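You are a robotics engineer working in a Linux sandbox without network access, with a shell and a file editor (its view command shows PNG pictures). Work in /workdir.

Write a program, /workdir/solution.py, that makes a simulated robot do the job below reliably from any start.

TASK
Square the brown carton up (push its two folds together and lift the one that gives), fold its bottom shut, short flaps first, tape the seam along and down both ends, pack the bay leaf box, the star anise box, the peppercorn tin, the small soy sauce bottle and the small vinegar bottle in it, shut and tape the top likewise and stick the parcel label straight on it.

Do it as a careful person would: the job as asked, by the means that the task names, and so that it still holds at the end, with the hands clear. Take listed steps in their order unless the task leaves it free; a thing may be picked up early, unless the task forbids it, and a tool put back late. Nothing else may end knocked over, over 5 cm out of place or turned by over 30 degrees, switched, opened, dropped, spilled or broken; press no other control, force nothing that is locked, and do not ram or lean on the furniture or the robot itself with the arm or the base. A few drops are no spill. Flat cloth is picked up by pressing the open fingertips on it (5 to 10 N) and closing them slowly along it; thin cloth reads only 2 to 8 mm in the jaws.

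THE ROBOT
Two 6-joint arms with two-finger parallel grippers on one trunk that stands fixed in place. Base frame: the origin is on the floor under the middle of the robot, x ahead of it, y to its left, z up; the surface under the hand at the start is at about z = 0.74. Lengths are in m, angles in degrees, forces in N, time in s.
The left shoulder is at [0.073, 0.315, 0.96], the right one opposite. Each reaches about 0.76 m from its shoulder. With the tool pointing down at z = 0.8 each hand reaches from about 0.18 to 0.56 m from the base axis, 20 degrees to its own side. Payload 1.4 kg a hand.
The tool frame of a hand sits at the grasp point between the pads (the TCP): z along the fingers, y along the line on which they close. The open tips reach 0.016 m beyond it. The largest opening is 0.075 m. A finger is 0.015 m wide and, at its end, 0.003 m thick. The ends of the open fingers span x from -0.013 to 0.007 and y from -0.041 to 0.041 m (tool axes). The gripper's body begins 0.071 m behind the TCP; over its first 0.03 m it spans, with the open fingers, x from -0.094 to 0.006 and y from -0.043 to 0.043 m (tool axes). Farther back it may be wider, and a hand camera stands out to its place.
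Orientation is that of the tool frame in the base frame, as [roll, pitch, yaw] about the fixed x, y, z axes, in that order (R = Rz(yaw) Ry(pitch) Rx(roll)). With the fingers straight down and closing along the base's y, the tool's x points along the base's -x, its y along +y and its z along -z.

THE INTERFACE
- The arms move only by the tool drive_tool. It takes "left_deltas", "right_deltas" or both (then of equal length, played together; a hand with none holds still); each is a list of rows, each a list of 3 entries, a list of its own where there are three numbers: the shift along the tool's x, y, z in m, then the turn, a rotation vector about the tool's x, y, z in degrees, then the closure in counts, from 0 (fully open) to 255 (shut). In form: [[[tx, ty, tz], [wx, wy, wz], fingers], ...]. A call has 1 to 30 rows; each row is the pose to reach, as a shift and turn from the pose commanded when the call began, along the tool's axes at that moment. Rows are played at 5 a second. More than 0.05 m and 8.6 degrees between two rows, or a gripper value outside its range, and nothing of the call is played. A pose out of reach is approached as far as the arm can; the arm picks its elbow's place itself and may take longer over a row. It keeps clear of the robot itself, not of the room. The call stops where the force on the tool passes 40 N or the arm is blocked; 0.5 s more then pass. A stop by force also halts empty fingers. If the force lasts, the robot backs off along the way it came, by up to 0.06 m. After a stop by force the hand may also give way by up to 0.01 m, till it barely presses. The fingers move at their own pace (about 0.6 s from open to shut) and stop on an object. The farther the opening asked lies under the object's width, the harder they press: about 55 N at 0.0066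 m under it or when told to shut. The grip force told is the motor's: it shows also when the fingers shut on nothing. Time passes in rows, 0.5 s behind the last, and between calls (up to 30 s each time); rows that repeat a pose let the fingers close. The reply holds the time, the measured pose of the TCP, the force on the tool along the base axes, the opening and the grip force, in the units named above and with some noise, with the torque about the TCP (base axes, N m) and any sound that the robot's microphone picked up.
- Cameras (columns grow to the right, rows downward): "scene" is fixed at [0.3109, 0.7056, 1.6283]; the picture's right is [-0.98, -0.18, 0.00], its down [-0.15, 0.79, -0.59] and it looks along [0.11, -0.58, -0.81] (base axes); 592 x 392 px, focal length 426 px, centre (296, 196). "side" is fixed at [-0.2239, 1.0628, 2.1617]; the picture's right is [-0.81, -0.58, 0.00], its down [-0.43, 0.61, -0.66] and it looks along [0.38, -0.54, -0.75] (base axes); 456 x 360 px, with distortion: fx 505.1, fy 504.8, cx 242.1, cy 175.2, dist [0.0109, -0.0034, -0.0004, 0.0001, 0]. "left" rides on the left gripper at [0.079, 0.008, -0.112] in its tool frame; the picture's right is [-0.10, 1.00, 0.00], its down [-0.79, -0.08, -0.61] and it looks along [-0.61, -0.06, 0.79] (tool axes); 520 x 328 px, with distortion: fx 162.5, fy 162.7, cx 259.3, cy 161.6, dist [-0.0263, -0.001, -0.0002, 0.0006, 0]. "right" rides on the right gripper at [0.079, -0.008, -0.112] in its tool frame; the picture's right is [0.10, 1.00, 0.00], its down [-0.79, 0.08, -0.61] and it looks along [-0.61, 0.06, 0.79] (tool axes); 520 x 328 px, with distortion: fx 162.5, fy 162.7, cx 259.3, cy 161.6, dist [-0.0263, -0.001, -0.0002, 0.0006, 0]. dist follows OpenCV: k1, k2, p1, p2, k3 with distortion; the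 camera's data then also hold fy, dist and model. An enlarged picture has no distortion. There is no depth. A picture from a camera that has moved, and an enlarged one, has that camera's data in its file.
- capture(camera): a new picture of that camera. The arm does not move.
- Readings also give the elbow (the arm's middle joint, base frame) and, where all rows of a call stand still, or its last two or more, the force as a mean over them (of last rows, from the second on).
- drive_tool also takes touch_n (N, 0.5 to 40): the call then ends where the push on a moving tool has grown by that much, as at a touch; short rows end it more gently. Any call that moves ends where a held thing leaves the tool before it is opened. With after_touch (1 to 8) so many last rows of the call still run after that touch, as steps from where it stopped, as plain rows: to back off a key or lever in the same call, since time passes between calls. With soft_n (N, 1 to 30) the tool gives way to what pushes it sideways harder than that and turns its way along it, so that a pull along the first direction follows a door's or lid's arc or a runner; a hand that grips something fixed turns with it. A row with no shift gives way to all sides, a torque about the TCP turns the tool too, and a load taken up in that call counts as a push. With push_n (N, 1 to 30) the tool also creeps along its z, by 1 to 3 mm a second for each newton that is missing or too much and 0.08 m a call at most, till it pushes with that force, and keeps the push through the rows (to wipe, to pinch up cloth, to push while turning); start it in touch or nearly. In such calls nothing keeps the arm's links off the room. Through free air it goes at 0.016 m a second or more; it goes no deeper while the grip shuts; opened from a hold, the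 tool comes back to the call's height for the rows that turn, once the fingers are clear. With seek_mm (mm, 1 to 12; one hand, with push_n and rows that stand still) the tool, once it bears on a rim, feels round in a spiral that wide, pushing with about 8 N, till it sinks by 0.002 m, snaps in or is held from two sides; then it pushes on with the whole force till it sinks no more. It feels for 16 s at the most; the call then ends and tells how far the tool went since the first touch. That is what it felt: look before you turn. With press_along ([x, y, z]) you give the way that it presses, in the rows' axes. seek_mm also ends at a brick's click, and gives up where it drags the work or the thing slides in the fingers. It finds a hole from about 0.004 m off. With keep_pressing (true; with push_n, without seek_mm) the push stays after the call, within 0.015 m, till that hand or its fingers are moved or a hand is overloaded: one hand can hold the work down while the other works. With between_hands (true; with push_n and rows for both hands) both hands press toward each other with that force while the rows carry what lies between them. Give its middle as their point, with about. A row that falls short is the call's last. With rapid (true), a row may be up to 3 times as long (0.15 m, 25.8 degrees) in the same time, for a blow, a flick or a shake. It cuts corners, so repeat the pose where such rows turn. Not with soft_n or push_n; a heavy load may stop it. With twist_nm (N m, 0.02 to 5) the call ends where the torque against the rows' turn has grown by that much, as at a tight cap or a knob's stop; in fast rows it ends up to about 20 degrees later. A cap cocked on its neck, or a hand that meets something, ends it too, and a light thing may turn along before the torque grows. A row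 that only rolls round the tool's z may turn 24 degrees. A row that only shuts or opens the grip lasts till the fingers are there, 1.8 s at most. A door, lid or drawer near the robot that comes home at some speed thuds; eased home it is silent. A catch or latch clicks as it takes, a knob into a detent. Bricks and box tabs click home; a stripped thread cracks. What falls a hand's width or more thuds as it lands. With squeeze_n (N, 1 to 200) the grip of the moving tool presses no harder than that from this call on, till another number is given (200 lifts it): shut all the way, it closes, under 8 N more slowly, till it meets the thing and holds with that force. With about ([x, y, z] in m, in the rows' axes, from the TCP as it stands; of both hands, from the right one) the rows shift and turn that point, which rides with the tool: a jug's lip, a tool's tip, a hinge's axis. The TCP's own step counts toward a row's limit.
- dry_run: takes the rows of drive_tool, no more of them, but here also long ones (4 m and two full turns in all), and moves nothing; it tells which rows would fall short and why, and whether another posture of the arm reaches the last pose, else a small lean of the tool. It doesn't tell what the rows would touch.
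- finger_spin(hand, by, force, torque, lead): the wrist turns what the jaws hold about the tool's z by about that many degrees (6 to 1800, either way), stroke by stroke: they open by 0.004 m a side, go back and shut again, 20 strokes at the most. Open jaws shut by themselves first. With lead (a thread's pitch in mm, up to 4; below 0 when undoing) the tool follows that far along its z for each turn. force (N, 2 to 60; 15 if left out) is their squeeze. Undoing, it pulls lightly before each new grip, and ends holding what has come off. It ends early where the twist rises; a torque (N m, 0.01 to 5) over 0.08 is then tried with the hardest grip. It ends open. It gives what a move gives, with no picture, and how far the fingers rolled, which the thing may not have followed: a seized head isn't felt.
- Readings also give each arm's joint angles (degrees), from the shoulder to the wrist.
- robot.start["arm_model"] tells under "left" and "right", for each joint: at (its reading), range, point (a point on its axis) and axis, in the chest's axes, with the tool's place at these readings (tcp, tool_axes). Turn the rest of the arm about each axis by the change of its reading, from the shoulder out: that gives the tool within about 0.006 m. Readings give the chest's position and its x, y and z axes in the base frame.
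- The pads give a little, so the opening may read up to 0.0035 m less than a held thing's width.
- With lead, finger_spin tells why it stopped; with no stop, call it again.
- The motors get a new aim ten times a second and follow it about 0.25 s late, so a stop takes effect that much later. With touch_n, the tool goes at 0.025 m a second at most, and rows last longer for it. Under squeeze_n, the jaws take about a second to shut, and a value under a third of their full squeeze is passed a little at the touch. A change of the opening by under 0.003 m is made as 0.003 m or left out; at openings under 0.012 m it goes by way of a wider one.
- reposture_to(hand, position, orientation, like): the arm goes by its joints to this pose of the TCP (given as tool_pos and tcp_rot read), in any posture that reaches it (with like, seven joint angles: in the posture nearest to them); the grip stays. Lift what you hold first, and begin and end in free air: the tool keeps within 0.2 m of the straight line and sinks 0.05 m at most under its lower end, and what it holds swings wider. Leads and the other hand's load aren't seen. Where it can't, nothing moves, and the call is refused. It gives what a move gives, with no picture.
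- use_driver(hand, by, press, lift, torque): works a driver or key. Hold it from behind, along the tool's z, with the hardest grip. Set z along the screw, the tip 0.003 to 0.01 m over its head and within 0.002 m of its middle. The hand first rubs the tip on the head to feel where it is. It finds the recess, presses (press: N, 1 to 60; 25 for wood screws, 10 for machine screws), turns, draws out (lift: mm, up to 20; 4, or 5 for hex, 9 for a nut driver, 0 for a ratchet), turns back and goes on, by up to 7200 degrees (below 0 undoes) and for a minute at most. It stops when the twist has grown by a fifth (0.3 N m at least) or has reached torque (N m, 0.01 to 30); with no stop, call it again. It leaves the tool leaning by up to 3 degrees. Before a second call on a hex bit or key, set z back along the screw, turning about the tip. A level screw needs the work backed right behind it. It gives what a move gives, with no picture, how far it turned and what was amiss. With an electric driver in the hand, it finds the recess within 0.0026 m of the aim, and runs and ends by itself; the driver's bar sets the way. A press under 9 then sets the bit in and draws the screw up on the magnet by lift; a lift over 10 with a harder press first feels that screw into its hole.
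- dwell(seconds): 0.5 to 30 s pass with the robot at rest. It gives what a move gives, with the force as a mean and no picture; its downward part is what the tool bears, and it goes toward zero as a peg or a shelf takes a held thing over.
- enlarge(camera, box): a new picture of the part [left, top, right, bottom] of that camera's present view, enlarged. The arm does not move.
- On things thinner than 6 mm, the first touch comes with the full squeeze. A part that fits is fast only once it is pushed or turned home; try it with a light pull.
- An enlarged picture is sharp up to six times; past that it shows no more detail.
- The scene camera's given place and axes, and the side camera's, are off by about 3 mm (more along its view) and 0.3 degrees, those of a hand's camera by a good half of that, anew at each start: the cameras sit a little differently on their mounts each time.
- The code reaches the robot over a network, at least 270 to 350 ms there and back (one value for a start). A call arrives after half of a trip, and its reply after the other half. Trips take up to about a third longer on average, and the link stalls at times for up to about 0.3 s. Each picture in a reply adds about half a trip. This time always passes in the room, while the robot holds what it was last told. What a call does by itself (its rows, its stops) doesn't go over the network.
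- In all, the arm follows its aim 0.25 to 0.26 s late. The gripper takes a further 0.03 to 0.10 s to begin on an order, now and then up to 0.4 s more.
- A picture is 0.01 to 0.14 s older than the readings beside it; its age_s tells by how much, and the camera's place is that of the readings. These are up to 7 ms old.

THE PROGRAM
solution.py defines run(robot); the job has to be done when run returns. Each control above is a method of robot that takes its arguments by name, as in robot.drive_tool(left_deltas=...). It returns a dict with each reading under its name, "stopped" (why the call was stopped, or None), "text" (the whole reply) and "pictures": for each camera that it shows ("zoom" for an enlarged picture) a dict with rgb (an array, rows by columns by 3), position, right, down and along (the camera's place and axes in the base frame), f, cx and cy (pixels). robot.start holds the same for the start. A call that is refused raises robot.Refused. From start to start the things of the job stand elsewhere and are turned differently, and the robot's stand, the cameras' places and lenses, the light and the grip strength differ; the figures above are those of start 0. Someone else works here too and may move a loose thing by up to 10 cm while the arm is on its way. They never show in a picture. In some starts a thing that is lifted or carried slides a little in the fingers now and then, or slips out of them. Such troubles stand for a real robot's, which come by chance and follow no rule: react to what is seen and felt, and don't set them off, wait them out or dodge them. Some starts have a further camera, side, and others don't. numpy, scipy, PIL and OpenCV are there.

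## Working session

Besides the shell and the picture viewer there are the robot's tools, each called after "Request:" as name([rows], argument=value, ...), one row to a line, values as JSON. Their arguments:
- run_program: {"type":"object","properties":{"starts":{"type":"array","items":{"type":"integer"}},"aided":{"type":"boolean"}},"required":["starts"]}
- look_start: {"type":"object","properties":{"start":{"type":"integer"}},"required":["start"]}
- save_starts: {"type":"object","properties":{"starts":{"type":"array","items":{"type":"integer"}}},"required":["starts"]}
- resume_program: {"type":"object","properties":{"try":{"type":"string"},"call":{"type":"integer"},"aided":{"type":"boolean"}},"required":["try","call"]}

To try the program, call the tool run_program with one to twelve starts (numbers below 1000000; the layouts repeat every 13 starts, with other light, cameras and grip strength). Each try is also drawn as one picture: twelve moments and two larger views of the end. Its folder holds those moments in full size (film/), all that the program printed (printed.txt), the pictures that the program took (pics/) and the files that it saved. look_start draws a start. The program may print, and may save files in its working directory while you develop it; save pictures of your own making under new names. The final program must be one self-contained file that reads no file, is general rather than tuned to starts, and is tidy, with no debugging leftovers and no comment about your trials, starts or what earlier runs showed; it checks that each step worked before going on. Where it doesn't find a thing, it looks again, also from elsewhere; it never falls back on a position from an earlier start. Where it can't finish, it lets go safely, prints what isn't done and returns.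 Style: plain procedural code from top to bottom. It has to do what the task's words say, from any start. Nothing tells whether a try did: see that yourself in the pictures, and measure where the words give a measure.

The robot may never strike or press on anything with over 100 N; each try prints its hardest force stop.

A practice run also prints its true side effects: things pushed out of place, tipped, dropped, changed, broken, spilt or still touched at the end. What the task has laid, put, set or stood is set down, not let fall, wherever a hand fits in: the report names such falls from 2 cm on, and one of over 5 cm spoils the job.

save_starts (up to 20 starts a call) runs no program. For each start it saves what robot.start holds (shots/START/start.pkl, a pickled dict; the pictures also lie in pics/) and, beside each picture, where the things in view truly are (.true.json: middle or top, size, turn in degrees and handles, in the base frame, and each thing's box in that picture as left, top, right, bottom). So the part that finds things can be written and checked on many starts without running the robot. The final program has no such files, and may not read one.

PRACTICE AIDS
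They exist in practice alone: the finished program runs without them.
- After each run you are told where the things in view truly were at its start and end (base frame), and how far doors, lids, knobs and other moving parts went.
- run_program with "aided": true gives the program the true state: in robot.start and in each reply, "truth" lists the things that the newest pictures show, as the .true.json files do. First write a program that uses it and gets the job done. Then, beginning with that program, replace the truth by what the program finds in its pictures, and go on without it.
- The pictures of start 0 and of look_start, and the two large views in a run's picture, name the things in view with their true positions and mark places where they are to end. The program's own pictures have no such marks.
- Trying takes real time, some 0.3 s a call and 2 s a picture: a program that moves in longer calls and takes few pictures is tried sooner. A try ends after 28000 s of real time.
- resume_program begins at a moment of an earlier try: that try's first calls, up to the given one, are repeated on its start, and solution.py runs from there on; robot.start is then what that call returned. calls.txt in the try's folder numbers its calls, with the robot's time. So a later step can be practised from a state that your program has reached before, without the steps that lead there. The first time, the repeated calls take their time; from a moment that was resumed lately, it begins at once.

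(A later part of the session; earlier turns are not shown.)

Request:
run_program(starts=[1021,1022,1023,1024,1025,1026,1027,1028,1029,1030])

```text
start 1021: the program ran to its end; ended at 1714 s after 853 calls; force stops 0; side effects: none; picture: runs/120_start1021/film.png
truly, at the start (base frame, m): brown carton middle [0.388, 0.051, 0.742], turned -91.0 degrees; bay leaf box middle [0.421, 0.314, 0.76], turned -1.0 degrees; brown carton inside top [0.343, 0.052, 0.818], turned -91.0 degrees; star anise box middle [0.423, 0.444, 0.764], turned -1.0 degrees; peppercorn tin middle [0.506, 0.483, 0.772], turned -1.0 degrees; small soy sauce bottle middle [0.505, 0.273, 0.784], turned -1.0 degrees; small vinegar bottle middle [0.506, 0.377, 0.784], turned -1.0 degrees; parcel label middle [0.421, -0.468, 0.815], turned -81.0 degrees; brown carton back bottom flap middle [0.296, -0.097, 0.751], turned to 0.0 degrees (shut 90.0, open 0.0); brown carton front bottom flap middle [0.299, 0.053, 0.742], turned to 0.0 degrees (shut 90.0, open 0.0); brown carton back wall middle [0.385, -0.098, 0.751], turned to 178.0 degrees (shut 90.0, open 0.0); brown carton left bottom flap middle [0.303, 0.088, 0.748], turned to 0.0 degrees (shut 90.0, open 0.0); brown carton left wall middle [0.388, 0.087, 0.748], turned to 2.0 degrees (shut 90.0, open 0.0); brown carton back top flap middle [0.474, -0.1, 0.751], turned to 0.0 degrees (shut 90.0, open 0.0); brown carton front top flap middle [0.476, 0.05, 0.742], turned to 0.0 degrees (shut 90.0, open 0.0); brown carton left top flap middle [0.473, 0.085, 0.748], turned to 0.0 degrees (shut 90.0, open 0.0)
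truly, at the end (base frame, m): brown carton middle [0.456, 0.012, 0.792], turned 179.0 degrees; bay leaf box middle [0.514, 0.115, 0.763], turned -91.0 degrees; brown carton inside top [0.458, 0.089, 0.748], turned 179.0 degrees; star anise box middle [0.517, 0.112, 0.799], turned -91.0 degrees; peppercorn tin middle [0.533, 0.038, 0.775], turned 43.0 degrees; small soy sauce bottle middle [0.447, 0.11, 0.784], turned 108.0 degrees; small vinegar bottle middle [0.45, 0.06, 0.784], turned 92.0 degrees; parcel label middle [0.46, 0.057, 0.845], turned -90.0 degrees; red tape gun middle [0.395, -0.289, 0.769], turned 1.0 degrees; brown carton right top flap middle [0.384, 0.091, 0.838], turned to 91.1 degrees (shut 90.0, open 0.0); label feeder middle [0.447, -0.464, 0.777], turned -81.0 degrees; brown carton back top flap middle [0.458, 0.128, 0.843], turned to 90.1 degrees (shut 90.0, open 0.0); brown carton right wall middle [0.346, 0.092, 0.792], turned to 89.7 degrees (shut 90.0, open 0.0); brown carton back wall middle [0.459, 0.166, 0.792], turned to 90.3 degrees (shut 90.0, open 0.0); goods tray middle [0.464, 0.378, 0.746], turned -1.0 degrees; brown carton front top flap middle [0.457, 0.05, 0.843], turned to 90.1 degrees (shut 90.0, open 0.0)
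truly, parts that move: brown carton back bottom flap turns from 90 (shut) to 0 (open) degrees: 0 at the start, -2.3 to 90.3 on the way, 90 at the end; brown carton front bottom flap turns from 90 (shut) to 0 (open) degrees: 0 at the start, -0.6 to 90.4 on the way, 90 at the end; brown carton back wall turns from 90 (shut) to 0 (open) degrees: 178 at the start, 45 to 178 on the way, 90.3 at the end; brown carton left bottom flap turns from 90 (shut) to 0 (open) degrees: 0 at the start, 0 to 152.1 on the way, 89.7 at the end; brown carton left wall turns from 90 (shut) to 0 (open) degrees: 2 at the start, 2 to 135 on the way, 89.7 at the end; brown carton back top flap turns from 90 (shut) to 0 (open) degrees: 0 at the start, -1.9 to 90.3 on the way, 90.1 at the end; brown carton front top flap turns from 90 (shut) to 0 (open) degrees: 0 at the start, -1.4 to 90.3 on the way, 90.1 at the end; brown carton left top flap turns from 90 (shut) to 0 (open) degrees: 0 at the start, -1.3 to 104.4 on the way, 89.8 at the end
The carton is packed, taped and labelled.

start 1022: the program ran to its end; ended at 1859 s after 904 calls; force stops 0; side effects: none; picture: runs/120_start1022/film.png
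truly, at the start (base frame, m): bay leaf box middle [0.483, 0.465, 0.76], turned 18.0 degrees; brown carton inside top [0.365, 0.2, 0.818], turned -90.0 degrees; star anise box middle [0.443, 0.589, 0.764], turned 18.0 degrees; peppercorn tin middle [0.509, 0.652, 0.772], turned 18.0 degrees; small soy sauce bottle middle [0.575, 0.452, 0.784], turned 18.0 degrees; small vinegar bottle middle [0.543, 0.553, 0.784], turned 18.0 degrees; parcel label middle [0.389, -0.308, 0.815], turned -101.0 degrees; label feeder middle [0.414, -0.313, 0.777], turned -101.0 degrees; red tape gun middle [0.409, -0.12, 0.769], turned -7.0 degrees; brown carton right wall middle [0.41, 0.015, 0.744], turned to 2.0 degrees (shut 90.0, open 0.0); brown carton right bottom flap middle [0.325, 0.015, 0.744], turned to -0.0 degrees (shut 90.0, open 0.0); brown carton back wall middle [0.41, 0.05, 0.751], turned to 178.0 degrees (shut 90.0, open 0.0); brown carton back bottom flap middle [0.321, 0.05, 0.751], turned to 0.0 degrees (shut 90.0, open 0.0); brown carton back top flap middle [0.499, 0.05, 0.751], turned to 0.0 degrees (shut 90.0, open 0.0); goods tray middle [0.503, 0.54, 0.746], turned 18.0 degrees; brown carton left bottom flap middle [0.325, 0.235, 0.748], turned to 0.0 degrees (shut 90.0, open 0.0)
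truly, at the end (base frame, m): brown carton middle [0.442, 0.006, 0.792], turned 176.0 degrees; bay leaf box middle [0.504, 0.111, 0.763], turned -93.0 degrees; brown carton inside top [0.447, 0.083, 0.748], turned 176.0 degrees; star anise box middle [0.512, 0.104, 0.799], turned -94.0 degrees; peppercorn tin middle [0.518, 0.032, 0.775], turned 3.0 degrees; small soy sauce bottle middle [0.435, 0.109, 0.784], turned 26.0 degrees; small vinegar bottle middle [0.441, 0.059, 0.784], turned -139.0 degrees; parcel label middle [0.448, 0.045, 0.845], turned -96.0 degrees; label feeder middle [0.414, -0.313, 0.777], turned -101.0 degrees; brown carton right top flap middle [0.373, 0.089, 0.838], turned to 91.4 degrees (shut 90.0, open 0.0); brown carton back top flap middle [0.449, 0.121, 0.843], turned to 90.1 degrees (shut 90.0, open 0.0); brown carton right wall middle [0.335, 0.091, 0.792], turned to 89.4 degrees (shut 90.0, open 0.0); brown carton back wall middle [0.452, 0.16, 0.792], turned to 90.6 degrees (shut 90.0, open 0.0); red tape gun middle [0.406, -0.121, 0.769], turned -6.0 degrees; brown carton front top flap middle [0.445, 0.044, 0.843], turned to 90.1 degrees (shut 90.0, open 0.0); brown carton back bottom flap middle [0.449, 0.121, 0.742], turned to 90.0 degrees (shut 90.0, open 0.0)
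truly, parts that move: brown carton right wall turns from 90 (shut) to 0 (open) degrees: 2 at the start, 2 to 134.5 on the way, 89.4 at the end; brown carton right bottom flap turns from 90 (shut) to 0 (open) degrees: -0 at the start, -0.4 to 111 on the way, 89.7 at the end; brown carton back wall turns from 90 (shut) to 0 (open) degrees: 178 at the start, 45.5 to 178 on the way, 90.6 at the end; brown carton back bottom flap turns from 90 (shut) to 0 (open) degrees: 0 at the start, -1.6 to 90.3 on the way, 90 at the end; brown carton back top flap turns from 90 (shut) to 0 (open) degrees: 0 at the start, -0.4 to 90.3 on the way, 90.1 at the end; brown carton left bottom flap turns from 90 (shut) to 0 (open) degrees: 0 at the start, 0 to 154.4 on the way, 89.7 at the end; brown carton front bottom flap turns from 90 (shut) to 0 (open) degrees: 0 at the start, -0.3 to 90.3 on the way, 90 at the end; brown carton left wall turns from 90 (shut) to 0 (open) degrees: 2 at the start, 2 to 134.5 on the way, 89.4 at the end
The carton is packed, taped and labelled.

start 1023: the program ran to its end; ended at 1899 s after 917 calls; force stops 0; side effects: none; picture: runs/120_start1023/film.png
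truly, at the start (base frame, m): brown carton middle [0.487, -0.004, 0.742], turned -88.0 degrees; bay leaf box middle [0.609, 0.205, 0.76], turned 65.0 degrees; brown carton inside top [0.442, -0.005, 0.818], turned -88.0 degrees; star anise box middle [0.491, 0.261, 0.764], turned 65.0 degrees; peppercorn tin middle [0.49, 0.352, 0.772], turned 65.0 degrees; small soy sauce bottle middle [0.681, 0.264, 0.784], turned 65.0 degrees; small vinegar bottle middle [0.586, 0.309, 0.784], turned 65.0 degrees; parcel label middle [0.496, -0.502, 0.815], turned -97.0 degrees; brown carton back bottom flap middle [0.402, -0.156, 0.751], turned to 0.0 degrees (shut 90.0, open 0.0); brown carton right bottom flap middle [0.407, -0.191, 0.744], turned to -0.0 degrees (shut 90.0, open 0.0); brown carton front bottom flap middle [0.398, -0.007, 0.742], turned to 0.0 degrees (shut 90.0, open 0.0); brown carton left bottom flap middle [0.401, 0.029, 0.748], turned to 0.0 degrees (shut 90.0, open 0.0); brown carton back wall middle [0.491, -0.154, 0.751], turned to 178.0 degrees (shut 90.0, open 0.0); brown carton right wall middle [0.492, -0.189, 0.744], turned to 2.0 degrees (shut 90.0, open 0.0); brown carton left wall middle [0.486, 0.031, 0.748], turned to 2.0 degrees (shut 90.0, open 0.0); brown carton back top flap middle [0.58, -0.152, 0.751], turned to 0.0 degrees (shut 90.0, open 0.0)
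truly, at the end (base frame, m): brown carton middle [0.515, -0.159, 0.792], turned -155.0 degrees; bay leaf box middle [0.522, -0.043, 0.803], turned 114.0 degrees; brown carton inside top [0.483, -0.089, 0.748], turned -155.0 degrees; small soy sauce bottle middle [0.483, -0.118, 0.784], turned -57.0 degrees; small vinegar bottle middle [0.459, -0.071, 0.784], turned -22.0 degrees; parcel label middle [0.509, -0.111, 0.845], turned -67.0 degrees; brown carton right top flap middle [0.416, -0.12, 0.838], turned to 92.4 degrees (shut 90.0, open 0.0); brown carton right wall middle [0.381, -0.136, 0.792], turned to 89.6 degrees (shut 90.0, open 0.0); red tape gun middle [0.501, -0.346, 0.769], turned 5.0 degrees; brown carton front top flap middle [0.499, -0.124, 0.843], turned to 90.1 degrees (shut 90.0, open 0.0); brown carton right bottom flap middle [0.416, -0.12, 0.746], turned to 89.7 degrees (shut 90.0, open 0.0); brown carton back top flap middle [0.466, -0.054, 0.843], turned to 90.1 degrees (shut 90.0, open 0.0); label feeder middle [0.522, -0.506, 0.777], turned -97.0 degrees; goods tray middle [0.568, 0.271, 0.746], turned 65.0 degrees; brown carton front bottom flap middle [0.499, -0.124, 0.742], turned to 89.9 degrees (shut 90.0, open 0.0); brown carton back wall middle [0.45, -0.019, 0.793], turned to 90.4 degrees (shut 90.0, open 0.0)
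truly, parts that move: brown carton back bottom flap turns from 90 (shut) to 0 (open) degrees: 0 at the start, -1.5 to 90.3 on the way, 89.9 at the end; brown carton right bottom flap turns from 90 (shut) to 0 (open) degrees: -0 at the start, -0.6 to 109.8 on the way, 89.7 at the end; brown carton front bottom flap turns from 90 (shut) to 0 (open) degrees: 0 at the start, -0.8 to 90.3 on the way, 89.9 at the end; brown carton left bottom flap turns from 90 (shut) to 0 (open) degrees: 0 at the start, 0 to 150 on the way, 89.7 at the end; brown carton back wall turns from 90 (shut) to 0 (open) degrees: 178 at the start, 45 to 178 on the way, 90.4 at the end; brown carton right wall turns from 90 (shut) to 0 (open) degrees: 2 at the start, 2 to 135 on the way, 89.6 at the end; brown carton left wall turns from 90 (shut) to 0 (open) degrees: 2 at the start, 2 to 135 on the way, 89.6 at the end; brown carton back top flap turns from 90 (shut) to 0 (open) degrees: 0 at the start, -0.5 to 90.3 on the way, 90.1 at the end
The carton is packed, taped and labelled.

start 1024: the program ran to its end; ended at 1838 s after 885 calls; force stops 0; side effects: none; picture: runs/120_start1024/film.png
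truly, at the start (base frame, m): brown carton middle [0.41, 0.05, 0.742], turned -90.0 degrees; bay leaf box middle [0.439, 0.399, 0.76], turned 177.0 degrees; brown carton inside top [0.365, 0.05, 0.818], turned -90.0 degrees; star anise box middle [0.433, 0.269, 0.764], turned 177.0 degrees; peppercorn tin middle [0.349, 0.233, 0.772], turned 177.0 degrees; small soy sauce bottle middle [0.357, 0.443, 0.784], turned 177.0 degrees; small vinegar bottle middle [0.352, 0.338, 0.784], turned 177.0 degrees; parcel label middle [0.445, -0.462, 0.815], turned -86.0 degrees; goods tray middle [0.394, 0.336, 0.746], turned 177.0 degrees; label feeder middle [0.471, -0.461, 0.777], turned -86.0 degrees; red tape gun middle [0.435, -0.3, 0.769], turned -1.0 degrees; brown carton left bottom flap middle [0.325, 0.085, 0.748], turned to 0.0 degrees (shut 90.0, open 0.0); brown carton left wall middle [0.41, 0.085, 0.748], turned to 2.0 degrees (shut 90.0, open 0.0); brown carton front bottom flap middle [0.321, 0.05, 0.742], turned to 0.0 degrees (shut 90.0, open 0.0); brown carton left top flap middle [0.495, 0.085, 0.748], turned to 0.0 degrees (shut 90.0, open 0.0); brown carton right bottom flap middle [0.325, -0.135, 0.744], turned to -0.0 degrees (shut 90.0, open 0.0)
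truly, at the end (base frame, m): brown carton middle [0.468, -0.137, 0.792], turned -167.0 degrees; bay leaf box middle [0.495, -0.027, 0.803], turned 103.0 degrees; brown carton inside top [0.451, -0.062, 0.748], turned -167.0 degrees; star anise box middle [0.505, -0.02, 0.767], turned -77.0 degrees; peppercorn tin middle [0.532, -0.09, 0.775], turned 164.0 degrees; small soy sauce bottle middle [0.449, -0.089, 0.784], turned -109.0 degrees; small vinegar bottle middle [0.432, -0.04, 0.784], turned -80.0 degrees; parcel label middle [0.458, -0.092, 0.845], turned -75.0 degrees; goods tray middle [0.394, 0.336, 0.746], turned 177.0 degrees; red tape gun middle [0.432, -0.3, 0.769], turned -1.0 degrees; brown carton right top flap middle [0.379, -0.078, 0.837], turned to 93.1 degrees (shut 90.0, open 0.0); brown carton right wall middle [0.342, -0.087, 0.792], turned to 89.5 degrees (shut 90.0, open 0.0); label feeder middle [0.471, -0.46, 0.777], turned -86.0 degrees; brown carton front top flap middle [0.46, -0.1, 0.843], turned to 90.1 degrees (shut 90.0, open 0.0); brown carton back top flap middle [0.441, -0.025, 0.843], turned to 90.1 degrees (shut 90.0, open 0.0); brown carton front bottom flap middle [0.46, -0.1, 0.742], turned to 90.0 degrees (shut 90.0, open 0.0)
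truly, parts that move: brown carton left bottom flap turns from 90 (shut) to 0 (open) degrees: 0 at the start, -0.3 to 151.6 on the way, 89.7 at the end; brown carton left wall turns from 90 (shut) to 0 (open) degrees: 2 at the start, 2 to 135 on the way, 89.5 at the end; brown carton front bottom flap turns from 90 (shut) to 0 (open) degrees: 0 at the start, -2 to 90.3 on the way, 90 at the end; brown carton left top flap turns from 90 (shut) to 0 (open) degrees: 0 at the start, -0.8 to 104.2 on the way, 89.8 at the end; brown carton right bottom flap turns from 90 (shut) to 0 (open) degrees: -0 at the start, -0.5 to 107.8 on the way, 89.7 at the end; brown carton back bottom flap turns from 90 (shut) to 0 (open) degrees: 0 at the start, -1.5 to 90.3 on the way, 90 at the end; brown carton right wall turns from 90 (shut) to 0 (open) degrees: 2 at the start, 2 to 135 on the way, 89.5 at the end; brown carton back wall turns from 90 (shut) to 0 (open) degrees: 178 at the start, 45 to 178 on the way, 90.5 at the end
The carton is packed, taped and labelled.

start 1025: the program ran to its end; ended at 1743 s after 860 calls; force stops 0; side effects: none; picture: runs/120_start1025/film.png
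truly, at the start (base frame, m): brown carton middle [0.46, 0.15, 0.742], turned -90.0 degrees; bay leaf box middle [0.403, 0.52, 0.76], turned -93.0 degrees; brown carton inside top [0.415, 0.15, 0.818], turned -90.0 degrees; star anise box middle [0.533, 0.513, 0.764], turned -93.0 degrees; peppercorn tin middle [0.568, 0.429, 0.772], turned -93.0 degrees; small soy sauce bottle middle [0.358, 0.439, 0.784], turned -93.0 degrees; small vinegar bottle middle [0.463, 0.433, 0.784], turned -93.0 degrees; parcel label middle [0.484, -0.368, 0.815], turned -76.0 degrees; brown carton back bottom flap middle [0.371, 0.0, 0.751], turned to 0.0 degrees (shut 90.0, open 0.0); brown carton front bottom flap middle [0.371, 0.15, 0.742], turned to 0.0 degrees (shut 90.0, open 0.0); brown carton back wall middle [0.46, 0.0, 0.751], turned to 178.0 degrees (shut 90.0, open 0.0); brown carton left bottom flap middle [0.375, 0.185, 0.748], turned to 0.0 degrees (shut 90.0, open 0.0); brown carton left wall middle [0.46, 0.185, 0.748], turned to 2.0 degrees (shut 90.0, open 0.0); red tape gun middle [0.452, -0.18, 0.769], turned -1.0 degrees; brown carton back top flap middle [0.549, 0.0, 0.751], turned to 0.0 degrees (shut 90.0, open 0.0); goods tray middle [0.466, 0.475, 0.746], turned -93.0 degrees
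truly, at the end (base frame, m): brown carton middle [0.502, 0.014, 0.792], turned -174.0 degrees; bay leaf box middle [0.54, 0.124, 0.763], turned -83.0 degrees; brown carton inside top [0.493, 0.091, 0.748], turned -174.0 degrees; star anise box middle [0.547, 0.122, 0.799], turned -83.0 degrees; peppercorn tin middle [0.567, 0.048, 0.775], turned -165.0 degrees; small soy sauce bottle middle [0.476, 0.113, 0.784], turned -17.0 degrees; small vinegar bottle middle [0.49, 0.064, 0.784], turned 149.0 degrees; parcel label middle [0.502, 0.056, 0.845], turned -84.0 degrees; brown carton right top flap middle [0.419, 0.083, 0.835], turned to 96.0 degrees (shut 90.0, open 0.0); brown carton back top flap middle [0.488, 0.129, 0.843], turned to 90.1 degrees (shut 90.0, open 0.0); label feeder middle [0.509, -0.362, 0.777], turned -76.0 degrees; brown carton back wall middle [0.483, 0.167, 0.792], turned to 90.6 degrees (shut 90.0, open 0.0); brown carton right wall middle [0.381, 0.078, 0.792], turned to 89.4 degrees (shut 90.0, open 0.0); red tape gun middle [0.45, -0.181, 0.769], turned -1.0 degrees; goods tray middle [0.466, 0.475, 0.746], turned -93.0 degrees; brown carton front top flap middle [0.498, 0.052, 0.843], turned to 90.1 degrees (shut 90.0, open 0.0)
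truly, parts that move: brown carton back bottom flap turns from 90 (shut) to 0 (open) degrees: 0 at the start, -1.5 to 90.3 on the way, 90 at the end; brown carton front bottom flap turns from 90 (shut) to 0 (open) degrees: 0 at the start, 0 to 90.4 on the way, 90 at the end; brown carton back wall turns from 90 (shut) to 0 (open) degrees: 178 at the start, 45 to 178 on the way, 90.6 at the end; brown carton left bottom flap turns from 90 (shut) to 0 (open) degrees: 0 at the start, -0.8 to 151.5 on the way, 89.7 at the end; brown carton left wall turns from 90 (shut) to 0 (open) degrees: 2 at the start, 2 to 135 on the way, 89.4 at the end; brown carton back top flap turns from 90 (shut) to 0 (open) degrees: 0 at the start, -0.3 to 90.3 on the way, 90.1 at the end; brown carton left top flap turns from 90 (shut) to 0 (open) degrees: 0 at the start, -1.8 to 104.3 on the way, 89.8 at the end; brown carton front top flap turns from 90 (shut) to 0 (open) degrees: 0 at the start, -1.8 to 90.4 on the way, 90.1 at the end
The carton is packed, taped and labelled.

start 1026: the program ran to its end; ended at 1811 s after 891 calls; force stops 0; side effects: none; picture: runs/120_start1026/film.png
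truly, at the start (base frame, m): brown carton middle [0.506, 0.055, 0.742], turned -101.0 degrees; bay leaf box middle [0.535, 0.319, 0.76], turned 48.0 degrees; brown carton inside top [0.462, 0.064, 0.818], turned -101.0 degrees; star anise box middle [0.439, 0.406, 0.764], turned 48.0 degrees; peppercorn tin middle [0.464, 0.494, 0.772], turned 48.0 degrees; small soy sauce bottle middle [0.621, 0.354, 0.784], turned 48.0 degrees; small vinegar bottle middle [0.543, 0.424, 0.784], turned 48.0 degrees; parcel label middle [0.494, -0.46, 0.815], turned -90.0 degrees; brown carton back bottom flap middle [0.39, -0.074, 0.751], turned to 0.0 degrees (shut 90.0, open 0.0); brown carton right bottom flap middle [0.386, -0.109, 0.744], turned to -0.0 degrees (shut 90.0, open 0.0); brown carton front bottom flap middle [0.419, 0.073, 0.742], turned to 0.0 degrees (shut 90.0, open 0.0); brown carton left bottom flap middle [0.43, 0.106, 0.748], turned to 0.0 degrees (shut 90.0, open 0.0); brown carton back wall middle [0.477, -0.092, 0.751], turned to 178.0 degrees (shut 90.0, open 0.0); brown carton left wall middle [0.513, 0.09, 0.748], turned to 2.0 degrees (shut 90.0, open 0.0); brown carton back top flap middle [0.564, -0.109, 0.751], turned to 0.0 degrees (shut 90.0, open 0.0); red tape gun middle [0.451, -0.284, 0.769], turned -5.0 degrees
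truly, at the end (base frame, m): brown carton middle [0.483, -0.087, 0.792], turned -171.0 degrees; bay leaf box middle [0.522, 0.021, 0.803], turned 98.0 degrees; brown carton inside top [0.471, -0.011, 0.748], turned -171.0 degrees; small soy sauce bottle middle [0.469, -0.039, 0.784], turned -62.0 degrees; small vinegar bottle middle [0.45, 0.015, 0.786], turned -71.0 degrees; parcel label middle [0.475, -0.044, 0.845], turned -82.0 degrees; red tape gun middle [0.44, -0.281, 0.769], turned -4.0 degrees; goods tray middle [0.515, 0.393, 0.746], turned 48.0 degrees; label feeder middle [0.52, -0.46, 0.777], turned -90.0 degrees; brown carton right top flap middle [0.398, -0.022, 0.838], turned to 91.5 degrees (shut 90.0, open 0.0); brown carton right wall middle [0.36, -0.028, 0.792], turned to 89.3 degrees (shut 90.0, open 0.0); brown carton front top flap middle [0.477, -0.05, 0.843], turned to 90.0 degrees (shut 90.0, open 0.0); brown carton back wall middle [0.458, 0.064, 0.793], turned to 90.7 degrees (shut 90.0, open 0.0); brown carton back top flap middle [0.464, 0.027, 0.843], turned to 90.0 degrees (shut 90.0, open 0.0); brown carton front bottom flap middle [0.477, -0.049, 0.742], turned to 90.0 degrees (shut 90.0, open 0.0); brown carton back bottom flap middle [0.464, 0.027, 0.742], turned to 90.0 degrees (shut 90.0, open 0.0)
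truly, parts that move: brown carton back bottom flap turns from 90 (shut) to 0 (open) degrees: 0 at the start, -1.7 to 90.3 on the way, 90 at the end; brown carton right bottom flap turns from 90 (shut) to 0 (open) degrees: -0 at the start, -0.9 to 111.1 on the way, 89.7 at the end; brown carton front bottom flap turns from 90 (shut) to 0 (open) degrees: 0 at the start, -0.2 to 90.3 on the way, 90 at the end; brown carton left bottom flap turns from 90 (shut) to 0 (open) degrees: 0 at the start, -0.5 to 151.5 on the way, 89.7 at the end; brown carton back wall turns from 90 (shut) to 0 (open) degrees: 178 at the start, 45 to 178 on the way, 90.7 at the end; brown carton left wall turns from 90 (shut) to 0 (open) degrees: 2 at the start, 2 to 135 on the way, 89.3 at the end; brown carton back top flap turns from 90 (shut) to 0 (open) degrees: 0 at the start, -0.3 to 90.2 on the way, 90 at the end; brown carton right wall turns from 90 (shut) to 0 (open) degrees: 2 at the start, 2 to 135 on the way, 89.3 at the end
The carton is packed, taped and labelled.

start 1027: the program ran to its end; ended at 1940 s after 932 calls; force stops 0; side effects: none; picture: runs/120_start1027/film.png
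truly, at the start (base frame, m): brown carton middle [0.419, 0.047, 0.742], turned -91.0 degrees; bay leaf box middle [0.67, 0.404, 0.76], turned 139.0 degrees; brown carton inside top [0.375, 0.048, 0.818], turned -91.0 degrees; star anise box middle [0.585, 0.306, 0.764], turned 139.0 degrees; peppercorn tin middle [0.497, 0.33, 0.772], turned 139.0 degrees; small soy sauce bottle middle [0.633, 0.49, 0.784], turned 139.0 degrees; small vinegar bottle middle [0.564, 0.41, 0.784], turned 139.0 degrees; parcel label middle [0.461, -0.459, 0.815], turned -94.0 degrees; brown carton back bottom flap middle [0.327, -0.101, 0.751], turned to 0.0 degrees (shut 90.0, open 0.0); brown carton right bottom flap middle [0.33, -0.136, 0.744], turned to -0.0 degrees (shut 90.0, open 0.0); brown carton front bottom flap middle [0.331, 0.049, 0.742], turned to 0.0 degrees (shut 90.0, open 0.0); brown carton left bottom flap middle [0.335, 0.084, 0.748], turned to 0.0 degrees (shut 90.0, open 0.0); brown carton back wall middle [0.416, -0.103, 0.751], turned to 178.0 degrees (shut 90.0, open 0.0); brown carton right wall middle [0.415, -0.138, 0.744], turned to 2.0 degrees (shut 90.0, open 0.0); brown carton left wall middle [0.42, 0.082, 0.748], turned to 2.0 degrees (shut 90.0, open 0.0); brown carton back top flap middle [0.504, -0.105, 0.751], turned to 0.0 degrees (shut 90.0, open 0.0)
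truly, at the end (base frame, m): brown carton middle [0.509, -0.142, 0.792], turned -174.0 degrees; bay leaf box middle [0.547, -0.03, 0.803], turned 96.0 degrees; brown carton inside top [0.501, -0.066, 0.748], turned -174.0 degrees; star anise box middle [0.556, -0.029, 0.767], turned 96.0 degrees; peppercorn tin middle [0.575, -0.099, 0.775], turned -155.0 degrees; small soy sauce bottle middle [0.501, -0.096, 0.784], turned 177.0 degrees; small vinegar bottle middle [0.484, -0.042, 0.784], turned 27.0 degrees; parcel label middle [0.506, -0.097, 0.845], turned -83.0 degrees; red tape gun middle [0.462, -0.286, 0.769], turned -3.0 degrees; label feeder middle [0.487, -0.461, 0.777], turned -94.0 degrees; brown carton right top flap middle [0.427, -0.074, 0.837], turned to 93.9 degrees (shut 90.0, open 0.0); brown carton right wall middle [0.389, -0.078, 0.792], turned to 89.3 degrees (shut 90.0, open 0.0); brown carton front top flap middle [0.505, -0.105, 0.843], turned to 90.1 degrees (shut 90.0, open 0.0); brown carton right bottom flap middle [0.427, -0.074, 0.746], turned to 89.7 degrees (shut 90.0, open 0.0); brown carton back top flap middle [0.495, -0.028, 0.843], turned to 90.0 degrees (shut 90.0, open 0.0); goods tray middle [0.596, 0.383, 0.746], turned 139.0 degrees
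truly, parts that move: brown carton back bottom flap turns from 90 (shut) to 0 (open) degrees: 0 at the start, -2.1 to 90.2 on the way, 89.9 at the end; brown carton right bottom flap turns from 90 (shut) to 0 (open) degrees: -0 at the start, -1.4 to 109.4 on the way, 89.7 at the end; brown carton front bottom flap turns from 90 (shut) to 0 (open) degrees: 0 at the start, -0.6 to 90.4 on the way, 89.9 at the end; brown carton left bottom flap turns from 90 (shut) to 0 (open) degrees: 0 at the start, -0.8 to 152.7 on the way, 89.7 at the end; brown carton back wall turns from 90 (shut) to 0 (open) degrees: 178 at the start, 47.5 to 178 on the way, 90.7 at the end; brown carton right wall turns from 90 (shut) to 0 (open) degrees: 2 at the start, 2 to 132.5 on the way, 89.3 at the end; brown carton left wall turns from 90 (shut) to 0 (open) degrees: 2 at the start, 2 to 132.5 on the way, 89.3 at the end; brown carton back top flap turns from 90 (shut) to 0 (open) degrees: 0 at the start, -0.4 to 90.2 on the way, 90 at the end
Could not pack the goods: the arm stopped in row 6 (left hand): the held thing left the tool; the commanded pose is now the measured one.
The carton is packed, taped and labelled.

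start 1028: the program ran to its end; ended at 1810 s after 912 calls; force stops 0; side effects: none; picture: runs/120_start1028/film.png
truly, at the start (base frame, m): brown carton middle [0.515, 0.101, 0.742], turned -90.0 degrees; bay leaf box middle [0.564, 0.352, 0.76], turned 41.0 degrees; brown carton inside top [0.47, 0.102, 0.818], turned -90.0 degrees; star anise box middle [0.479, 0.451, 0.764], turned 41.0 degrees; peppercorn tin middle [0.515, 0.535, 0.772], turned 41.0 degrees; small soy sauce bottle middle [0.653, 0.377, 0.784], turned 41.0 degrees; small vinegar bottle middle [0.585, 0.456, 0.784], turned 41.0 degrees; parcel label middle [0.494, -0.41, 0.815], turned -90.0 degrees; brown carton back bottom flap middle [0.425, -0.048, 0.751], turned to 0.0 degrees (shut 90.0, open 0.0); brown carton right bottom flap middle [0.429, -0.083, 0.744], turned to -0.0 degrees (shut 90.0, open 0.0); brown carton front bottom flap middle [0.426, 0.102, 0.742], turned to 0.0 degrees (shut 90.0, open 0.0); brown carton left bottom flap middle [0.43, 0.137, 0.748], turned to 0.0 degrees (shut 90.0, open 0.0); brown carton back wall middle [0.514, -0.048, 0.751], turned to 178.0 degrees (shut 90.0, open 0.0); brown carton left wall middle [0.515, 0.137, 0.748], turned to 2.0 degrees (shut 90.0, open 0.0); red tape gun middle [0.462, -0.25, 0.769], turned 9.0 degrees; brown carton back top flap middle [0.603, -0.049, 0.751], turned to 0.0 degrees (shut 90.0, open 0.0)
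truly, at the end (base frame, m): brown carton middle [0.491, -0.061, 0.792], turned -177.0 degrees; bay leaf box middle [0.541, 0.046, 0.803], turned 93.0 degrees; brown carton inside top [0.487, 0.016, 0.748], turned -177.0 degrees; star anise box middle [0.549, 0.049, 0.767], turned 95.0 degrees; peppercorn tin middle [0.564, -0.022, 0.775], turned 78.0 degrees; small soy sauce bottle middle [0.484, -0.009, 0.784], turned -97.0 degrees; small vinegar bottle middle [0.473, 0.041, 0.784], turned -85.0 degrees; parcel label middle [0.487, -0.022, 0.845], turned -87.0 degrees; red tape gun middle [0.457, -0.251, 0.769], turned 7.0 degrees; label feeder middle [0.52, -0.41, 0.777], turned -90.0 degrees; brown carton back wall middle [0.482, 0.092, 0.792], turned to 90.4 degrees (shut 90.0, open 0.0); brown carton back top flap middle [0.484, 0.054, 0.843], turned to 90.0 degrees (shut 90.0, open 0.0); brown carton right top flap middle [0.413, 0.012, 0.835], turned to 95.8 degrees (shut 90.0, open 0.0); goods tray middle [0.553, 0.429, 0.746], turned 41.0 degrees; brown carton right wall middle [0.375, 0.01, 0.792], turned to 89.6 degrees (shut 90.0, open 0.0); brown carton front top flap middle [0.489, -0.023, 0.843], turned to 90.1 degrees (shut 90.0, open 0.0)
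truly, parts that move: brown carton back bottom flap turns from 90 (shut) to 0 (open) degrees: 0 at the start, -3.4 to 90.3 on the way, 90 at the end; brown carton right bottom flap turns from 90 (shut) to 0 (open) degrees: -0 at the start, -1.7 to 109.9 on the way, 89.7 at the end; brown carton front bottom flap turns from 90 (shut) to 0 (open) degrees: 0 at the start, -0.7 to 90.3 on the way, 90 at the end; brown carton left bottom flap turns from 90 (shut) to 0 (open) degrees: 0 at the start, -0.8 to 151.2 on the way, 89.7 at the end; brown carton back wall turns from 90 (shut) to 0 (open) degrees: 178 at the start, 46.2 to 178 on the way, 90.4 at the end; brown carton left wall turns from 90 (shut) to 0 (open) degrees: 2 at the start, 2 to 133.8 on the way, 89.6 at the end; brown carton back top flap turns from 90 (shut) to 0 (open) degrees: 0 at the start, 0 to 90.2 on the way, 90 at the end; brown carton left top flap turns from 90 (shut) to 0 (open) degrees: 0 at the start, -3.3 to 101.7 on the way, 89.8 at the end
The carton is packed, taped and labelled.

start 1029: the program ran to its end; ended at 1859 s after 921 calls; force stops 0; side effects: none; picture: runs/120_start1029/film.png
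truly, at the start (base frame, m): brown carton middle [0.51, 0.1, 0.742], turned -90.0 degrees; bay leaf box middle [0.653, 0.414, 0.76], turned 132.0 degrees; brown carton inside top [0.465, 0.1, 0.818], turned -90.0 degrees; star anise box middle [0.557, 0.326, 0.764], turned 132.0 degrees; peppercorn tin middle [0.472, 0.36, 0.772], turned 132.0 degrees; small soy sauce bottle middle [0.626, 0.503, 0.784], turned 132.0 degrees; small vinegar bottle middle [0.548, 0.432, 0.784], turned 132.0 degrees; parcel label middle [0.476, -0.403, 0.815], turned -99.0 degrees; brown carton back bottom flap middle [0.421, -0.05, 0.751], turned to 0.0 degrees (shut 90.0, open 0.0); brown carton front bottom flap middle [0.421, 0.1, 0.742], turned to 0.0 degrees (shut 90.0, open 0.0); brown carton left bottom flap middle [0.425, 0.135, 0.748], turned to 0.0 degrees (shut 90.0, open 0.0); brown carton back wall middle [0.51, -0.05, 0.751], turned to 178.0 degrees (shut 90.0, open 0.0); brown carton left wall middle [0.51, 0.135, 0.748], turned to 2.0 degrees (shut 90.0, open 0.0); brown carton back top flap middle [0.599, -0.05, 0.751], turned to 0.0 degrees (shut 90.0, open 0.0); brown carton front top flap middle [0.599, 0.1, 0.742], turned to 0.0 degrees (shut 90.0, open 0.0); red tape gun middle [0.53, -0.26, 0.769], turned 0.0 degrees
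truly, at the end (base frame, m): brown carton middle [0.524, 0.011, 0.792], turned -176.0 degrees; bay leaf box middle [0.566, 0.117, 0.803], turned 95.0 degrees; brown carton inside top [0.518, 0.087, 0.748], turned -176.0 degrees; star anise box middle [0.575, 0.12, 0.767], turned 96.0 degrees; small soy sauce bottle middle [0.511, 0.058, 0.784], turned -24.0 degrees; small vinegar bottle middle [0.501, 0.113, 0.786], turned 8.0 degrees; parcel label middle [0.528, 0.053, 0.845], turned -88.0 degrees; label feeder middle [0.502, -0.407, 0.777], turned -99.0 degrees; brown carton right top flap middle [0.444, 0.082, 0.838], turned to 91.1 degrees (shut 90.0, open 0.0); brown carton back top flap middle [0.513, 0.126, 0.843], turned to 90.1 degrees (shut 90.0, open 0.0); brown carton right wall middle [0.405, 0.079, 0.792], turned to 89.3 degrees (shut 90.0, open 0.0); brown carton back wall middle [0.51, 0.164, 0.792], turned to 90.7 degrees (shut 90.0, open 0.0); red tape gun middle [0.529, -0.261, 0.769], turned -1.0 degrees; goods tray middle [0.577, 0.401, 0.746], turned 132.0 degrees; brown carton front top flap middle [0.521, 0.049, 0.843], turned to 90.1 degrees (shut 90.0, open 0.0); brown carton back bottom flap middle [0.513, 0.126, 0.742], turned to 90.0 degrees (shut 90.0, open 0.0)
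truly, parts that move: brown carton back bottom flap turns from 90 (shut) to 0 (open) degrees: 0 at the start, -3.9 to 90.3 on the way, 90 at the end; brown carton front bottom flap turns from 90 (shut) to 0 (open) degrees: 0 at the start, -0.5 to 90.3 on the way, 90 at the end; brown carton left bottom flap turns from 90 (shut) to 0 (open) degrees: 0 at the start, -1.1 to 148.3 on the way, 89.7 at the end; brown carton back wall turns from 90 (shut) to 0 (open) degrees: 178 at the start, 45 to 178 on the way, 90.7 at the end; brown carton left wall turns from 90 (shut) to 0 (open) degrees: 2 at the start, 2 to 135 on the way, 89.3 at the end; brown carton back top flap turns from 90 (shut) to 0 (open) degrees: 0 at the start, 0 to 90.3 on the way, 90.1 at the end; brown carton front top flap turns from 90 (shut) to 0 (open) degrees: 0 at the start, -1.3 to 90.4 on the way, 90.1 at the end; brown carton left top flap turns from 90 (shut) to 0 (open) degrees: 0 at the start, -2 to 104.4 on the way, 89.8 at the end
The carton is packed, taped and labelled.

start 1030: the program ran to its end; ended at 1931 s after 973 calls; force stops 0; side effects: none; picture: runs/120_start1030/film.png
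truly, at the start (base frame, m): bay leaf box middle [0.612, 0.527, 0.76], turned 118.0 degrees; brown carton inside top [0.365, 0.2, 0.818], turned -90.0 degrees; star anise box middle [0.497, 0.467, 0.764], turned 118.0 degrees; peppercorn tin middle [0.423, 0.521, 0.772], turned 118.0 degrees; small soy sauce bottle middle [0.609, 0.62, 0.784], turned 118.0 degrees; small vinegar bottle middle [0.516, 0.571, 0.784], turned 118.0 degrees; parcel label middle [0.444, -0.31, 0.815], turned -90.0 degrees; brown carton back bottom flap middle [0.321, 0.05, 0.751], turned to 0.0 degrees (shut 90.0, open 0.0); brown carton back wall middle [0.41, 0.05, 0.751], turned to 178.0 degrees (shut 90.0, open 0.0); brown carton left bottom flap middle [0.325, 0.235, 0.748], turned to 0.0 degrees (shut 90.0, open 0.0); brown carton front bottom flap middle [0.321, 0.2, 0.742], turned to 0.0 degrees (shut 90.0, open 0.0); brown carton left wall middle [0.41, 0.235, 0.748], turned to 2.0 degrees (shut 90.0, open 0.0); red tape gun middle [0.43, -0.16, 0.769], turned 0.0 degrees; brown carton back top flap middle [0.499, 0.05, 0.751], turned to 0.0 degrees (shut 90.0, open 0.0); goods tray middle [0.535, 0.534, 0.746], turned 118.0 degrees; brown carton left top flap middle [0.495, 0.235, 0.748], turned to 0.0 degrees (shut 90.0, open 0.0)
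truly, at the end (base frame, m): brown carton middle [0.445, 0.033, 0.792], turned -175.0 degrees; bay leaf box middle [0.487, 0.139, 0.803], turned 97.0 degrees; brown carton inside top [0.439, 0.11, 0.748], turned -175.0 degrees; star anise box middle [0.496, 0.142, 0.767], turned 95.0 degrees; peppercorn tin middle [0.511, 0.071, 0.775], turned 158.0 degrees; small soy sauce bottle middle [0.431, 0.082, 0.784], turned -50.0 degrees; small vinegar bottle middle [0.423, 0.135, 0.784], turned -21.0 degrees; parcel label middle [0.444, 0.076, 0.845], turned -87.0 degrees; brown carton back top flap middle [0.435, 0.148, 0.843], turned to 90.1 degrees (shut 90.0, open 0.0); brown carton right top flap middle [0.365, 0.104, 0.835], turned to 96.2 degrees (shut 90.0, open 0.0); brown carton back wall middle [0.432, 0.186, 0.792], turned to 90.3 degrees (shut 90.0, open 0.0); label feeder middle [0.47, -0.31, 0.777], turned -90.0 degrees; brown carton right wall middle [0.327, 0.101, 0.792], turned to 89.7 degrees (shut 90.0, open 0.0); red tape gun middle [0.425, -0.161, 0.769], turned 0.0 degrees; brown carton front top flap middle [0.442, 0.071, 0.843], turned to 90.1 degrees (shut 90.0, open 0.0); brown carton back bottom flap middle [0.435, 0.148, 0.742], turned to 90.0 degrees (shut 90.0, open 0.0)
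truly, parts that move: brown carton back bottom flap turns from 90 (shut) to 0 (open) degrees: 0 at the start, -2.3 to 90.3 on the way, 90 at the end; brown carton back wall turns from 90 (shut) to 0 (open) degrees: 178 at the start, 45 to 178 on the way, 90.3 at the end; brown carton left bottom flap turns from 90 (shut) to 0 (open) degrees: 0 at the start, -1 to 154.5 on the way, 89.7 at the end; brown carton front bottom flap turns from 90 (shut) to 0 (open) degrees: 0 at the start, -1.5 to 90.3 on the way, 90 at the end; brown carton left wall turns from 90 (shut) to 0 (open) degrees: 2 at the start, 2 to 135 on the way, 89.7 at the end; brown carton back top flap turns from 90 (shut) to 0 (open) degrees: 0 at the start, 0 to 90.4 on the way, 90.1 at the end; brown carton left top flap turns from 90 (shut) to 0 (open) degrees: 0 at the start, -1.6 to 104.3 on the way, 89.8 at the end; brown carton front top flap turns from 90 (shut) to 0 (open) degrees: 0 at the start, -0.8 to 90.3 on the way, 90.1 at the end
The carton is packed, taped and labelled.
```

```bash
cd /workdir && python3 tmp/t21.py montA 120 1021 1022 1023 1024 1025 && python3 tmp/t21.py montB 120 1026 1027 1028 1029 1030; ls runs/120_start1021 runs/120_start1021/film; for s in 1021 1022 1023 1024 1025 1026 1027 1028 1029 1030; do echo $s $(cat runs/120_start$s/printed.txt | tr '\n' '|' | cut -c1-300); done
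```

```text
runs/120_start1021:
calls.txt
film
film.png
pics
printed.txt
solution.py

runs/120_start1021/film:
00_0s.png
01_41s.png
02_126s.png
03_159s.png
04_263s.png
05_409s.png
06_572s.png
07_784s.png
08_1078s.png
09_1268s.png
10_1487s.png
11_1714s.png
1021 The carton is packed, taped and labelled.|
1022 The carton is packed, taped and labelled.|
1023 The carton is packed, taped and labelled.|
1024 The carton is packed, taped and labelled.|
1025 The carton is packed, taped and labelled.|
1026 The carton is packed, taped and labelled.|
1027 Could not pack the goods: the arm stopped in row 6 (left hand): the held thing left the tool; the commanded pose is now the measured one.|The carton is packed, taped and labelled.|
1028 The carton is packed, taped and labelled.|
1029 The carton is packed, taped and labelled.|
1030 The carton is packed, taped and labelled.|
```

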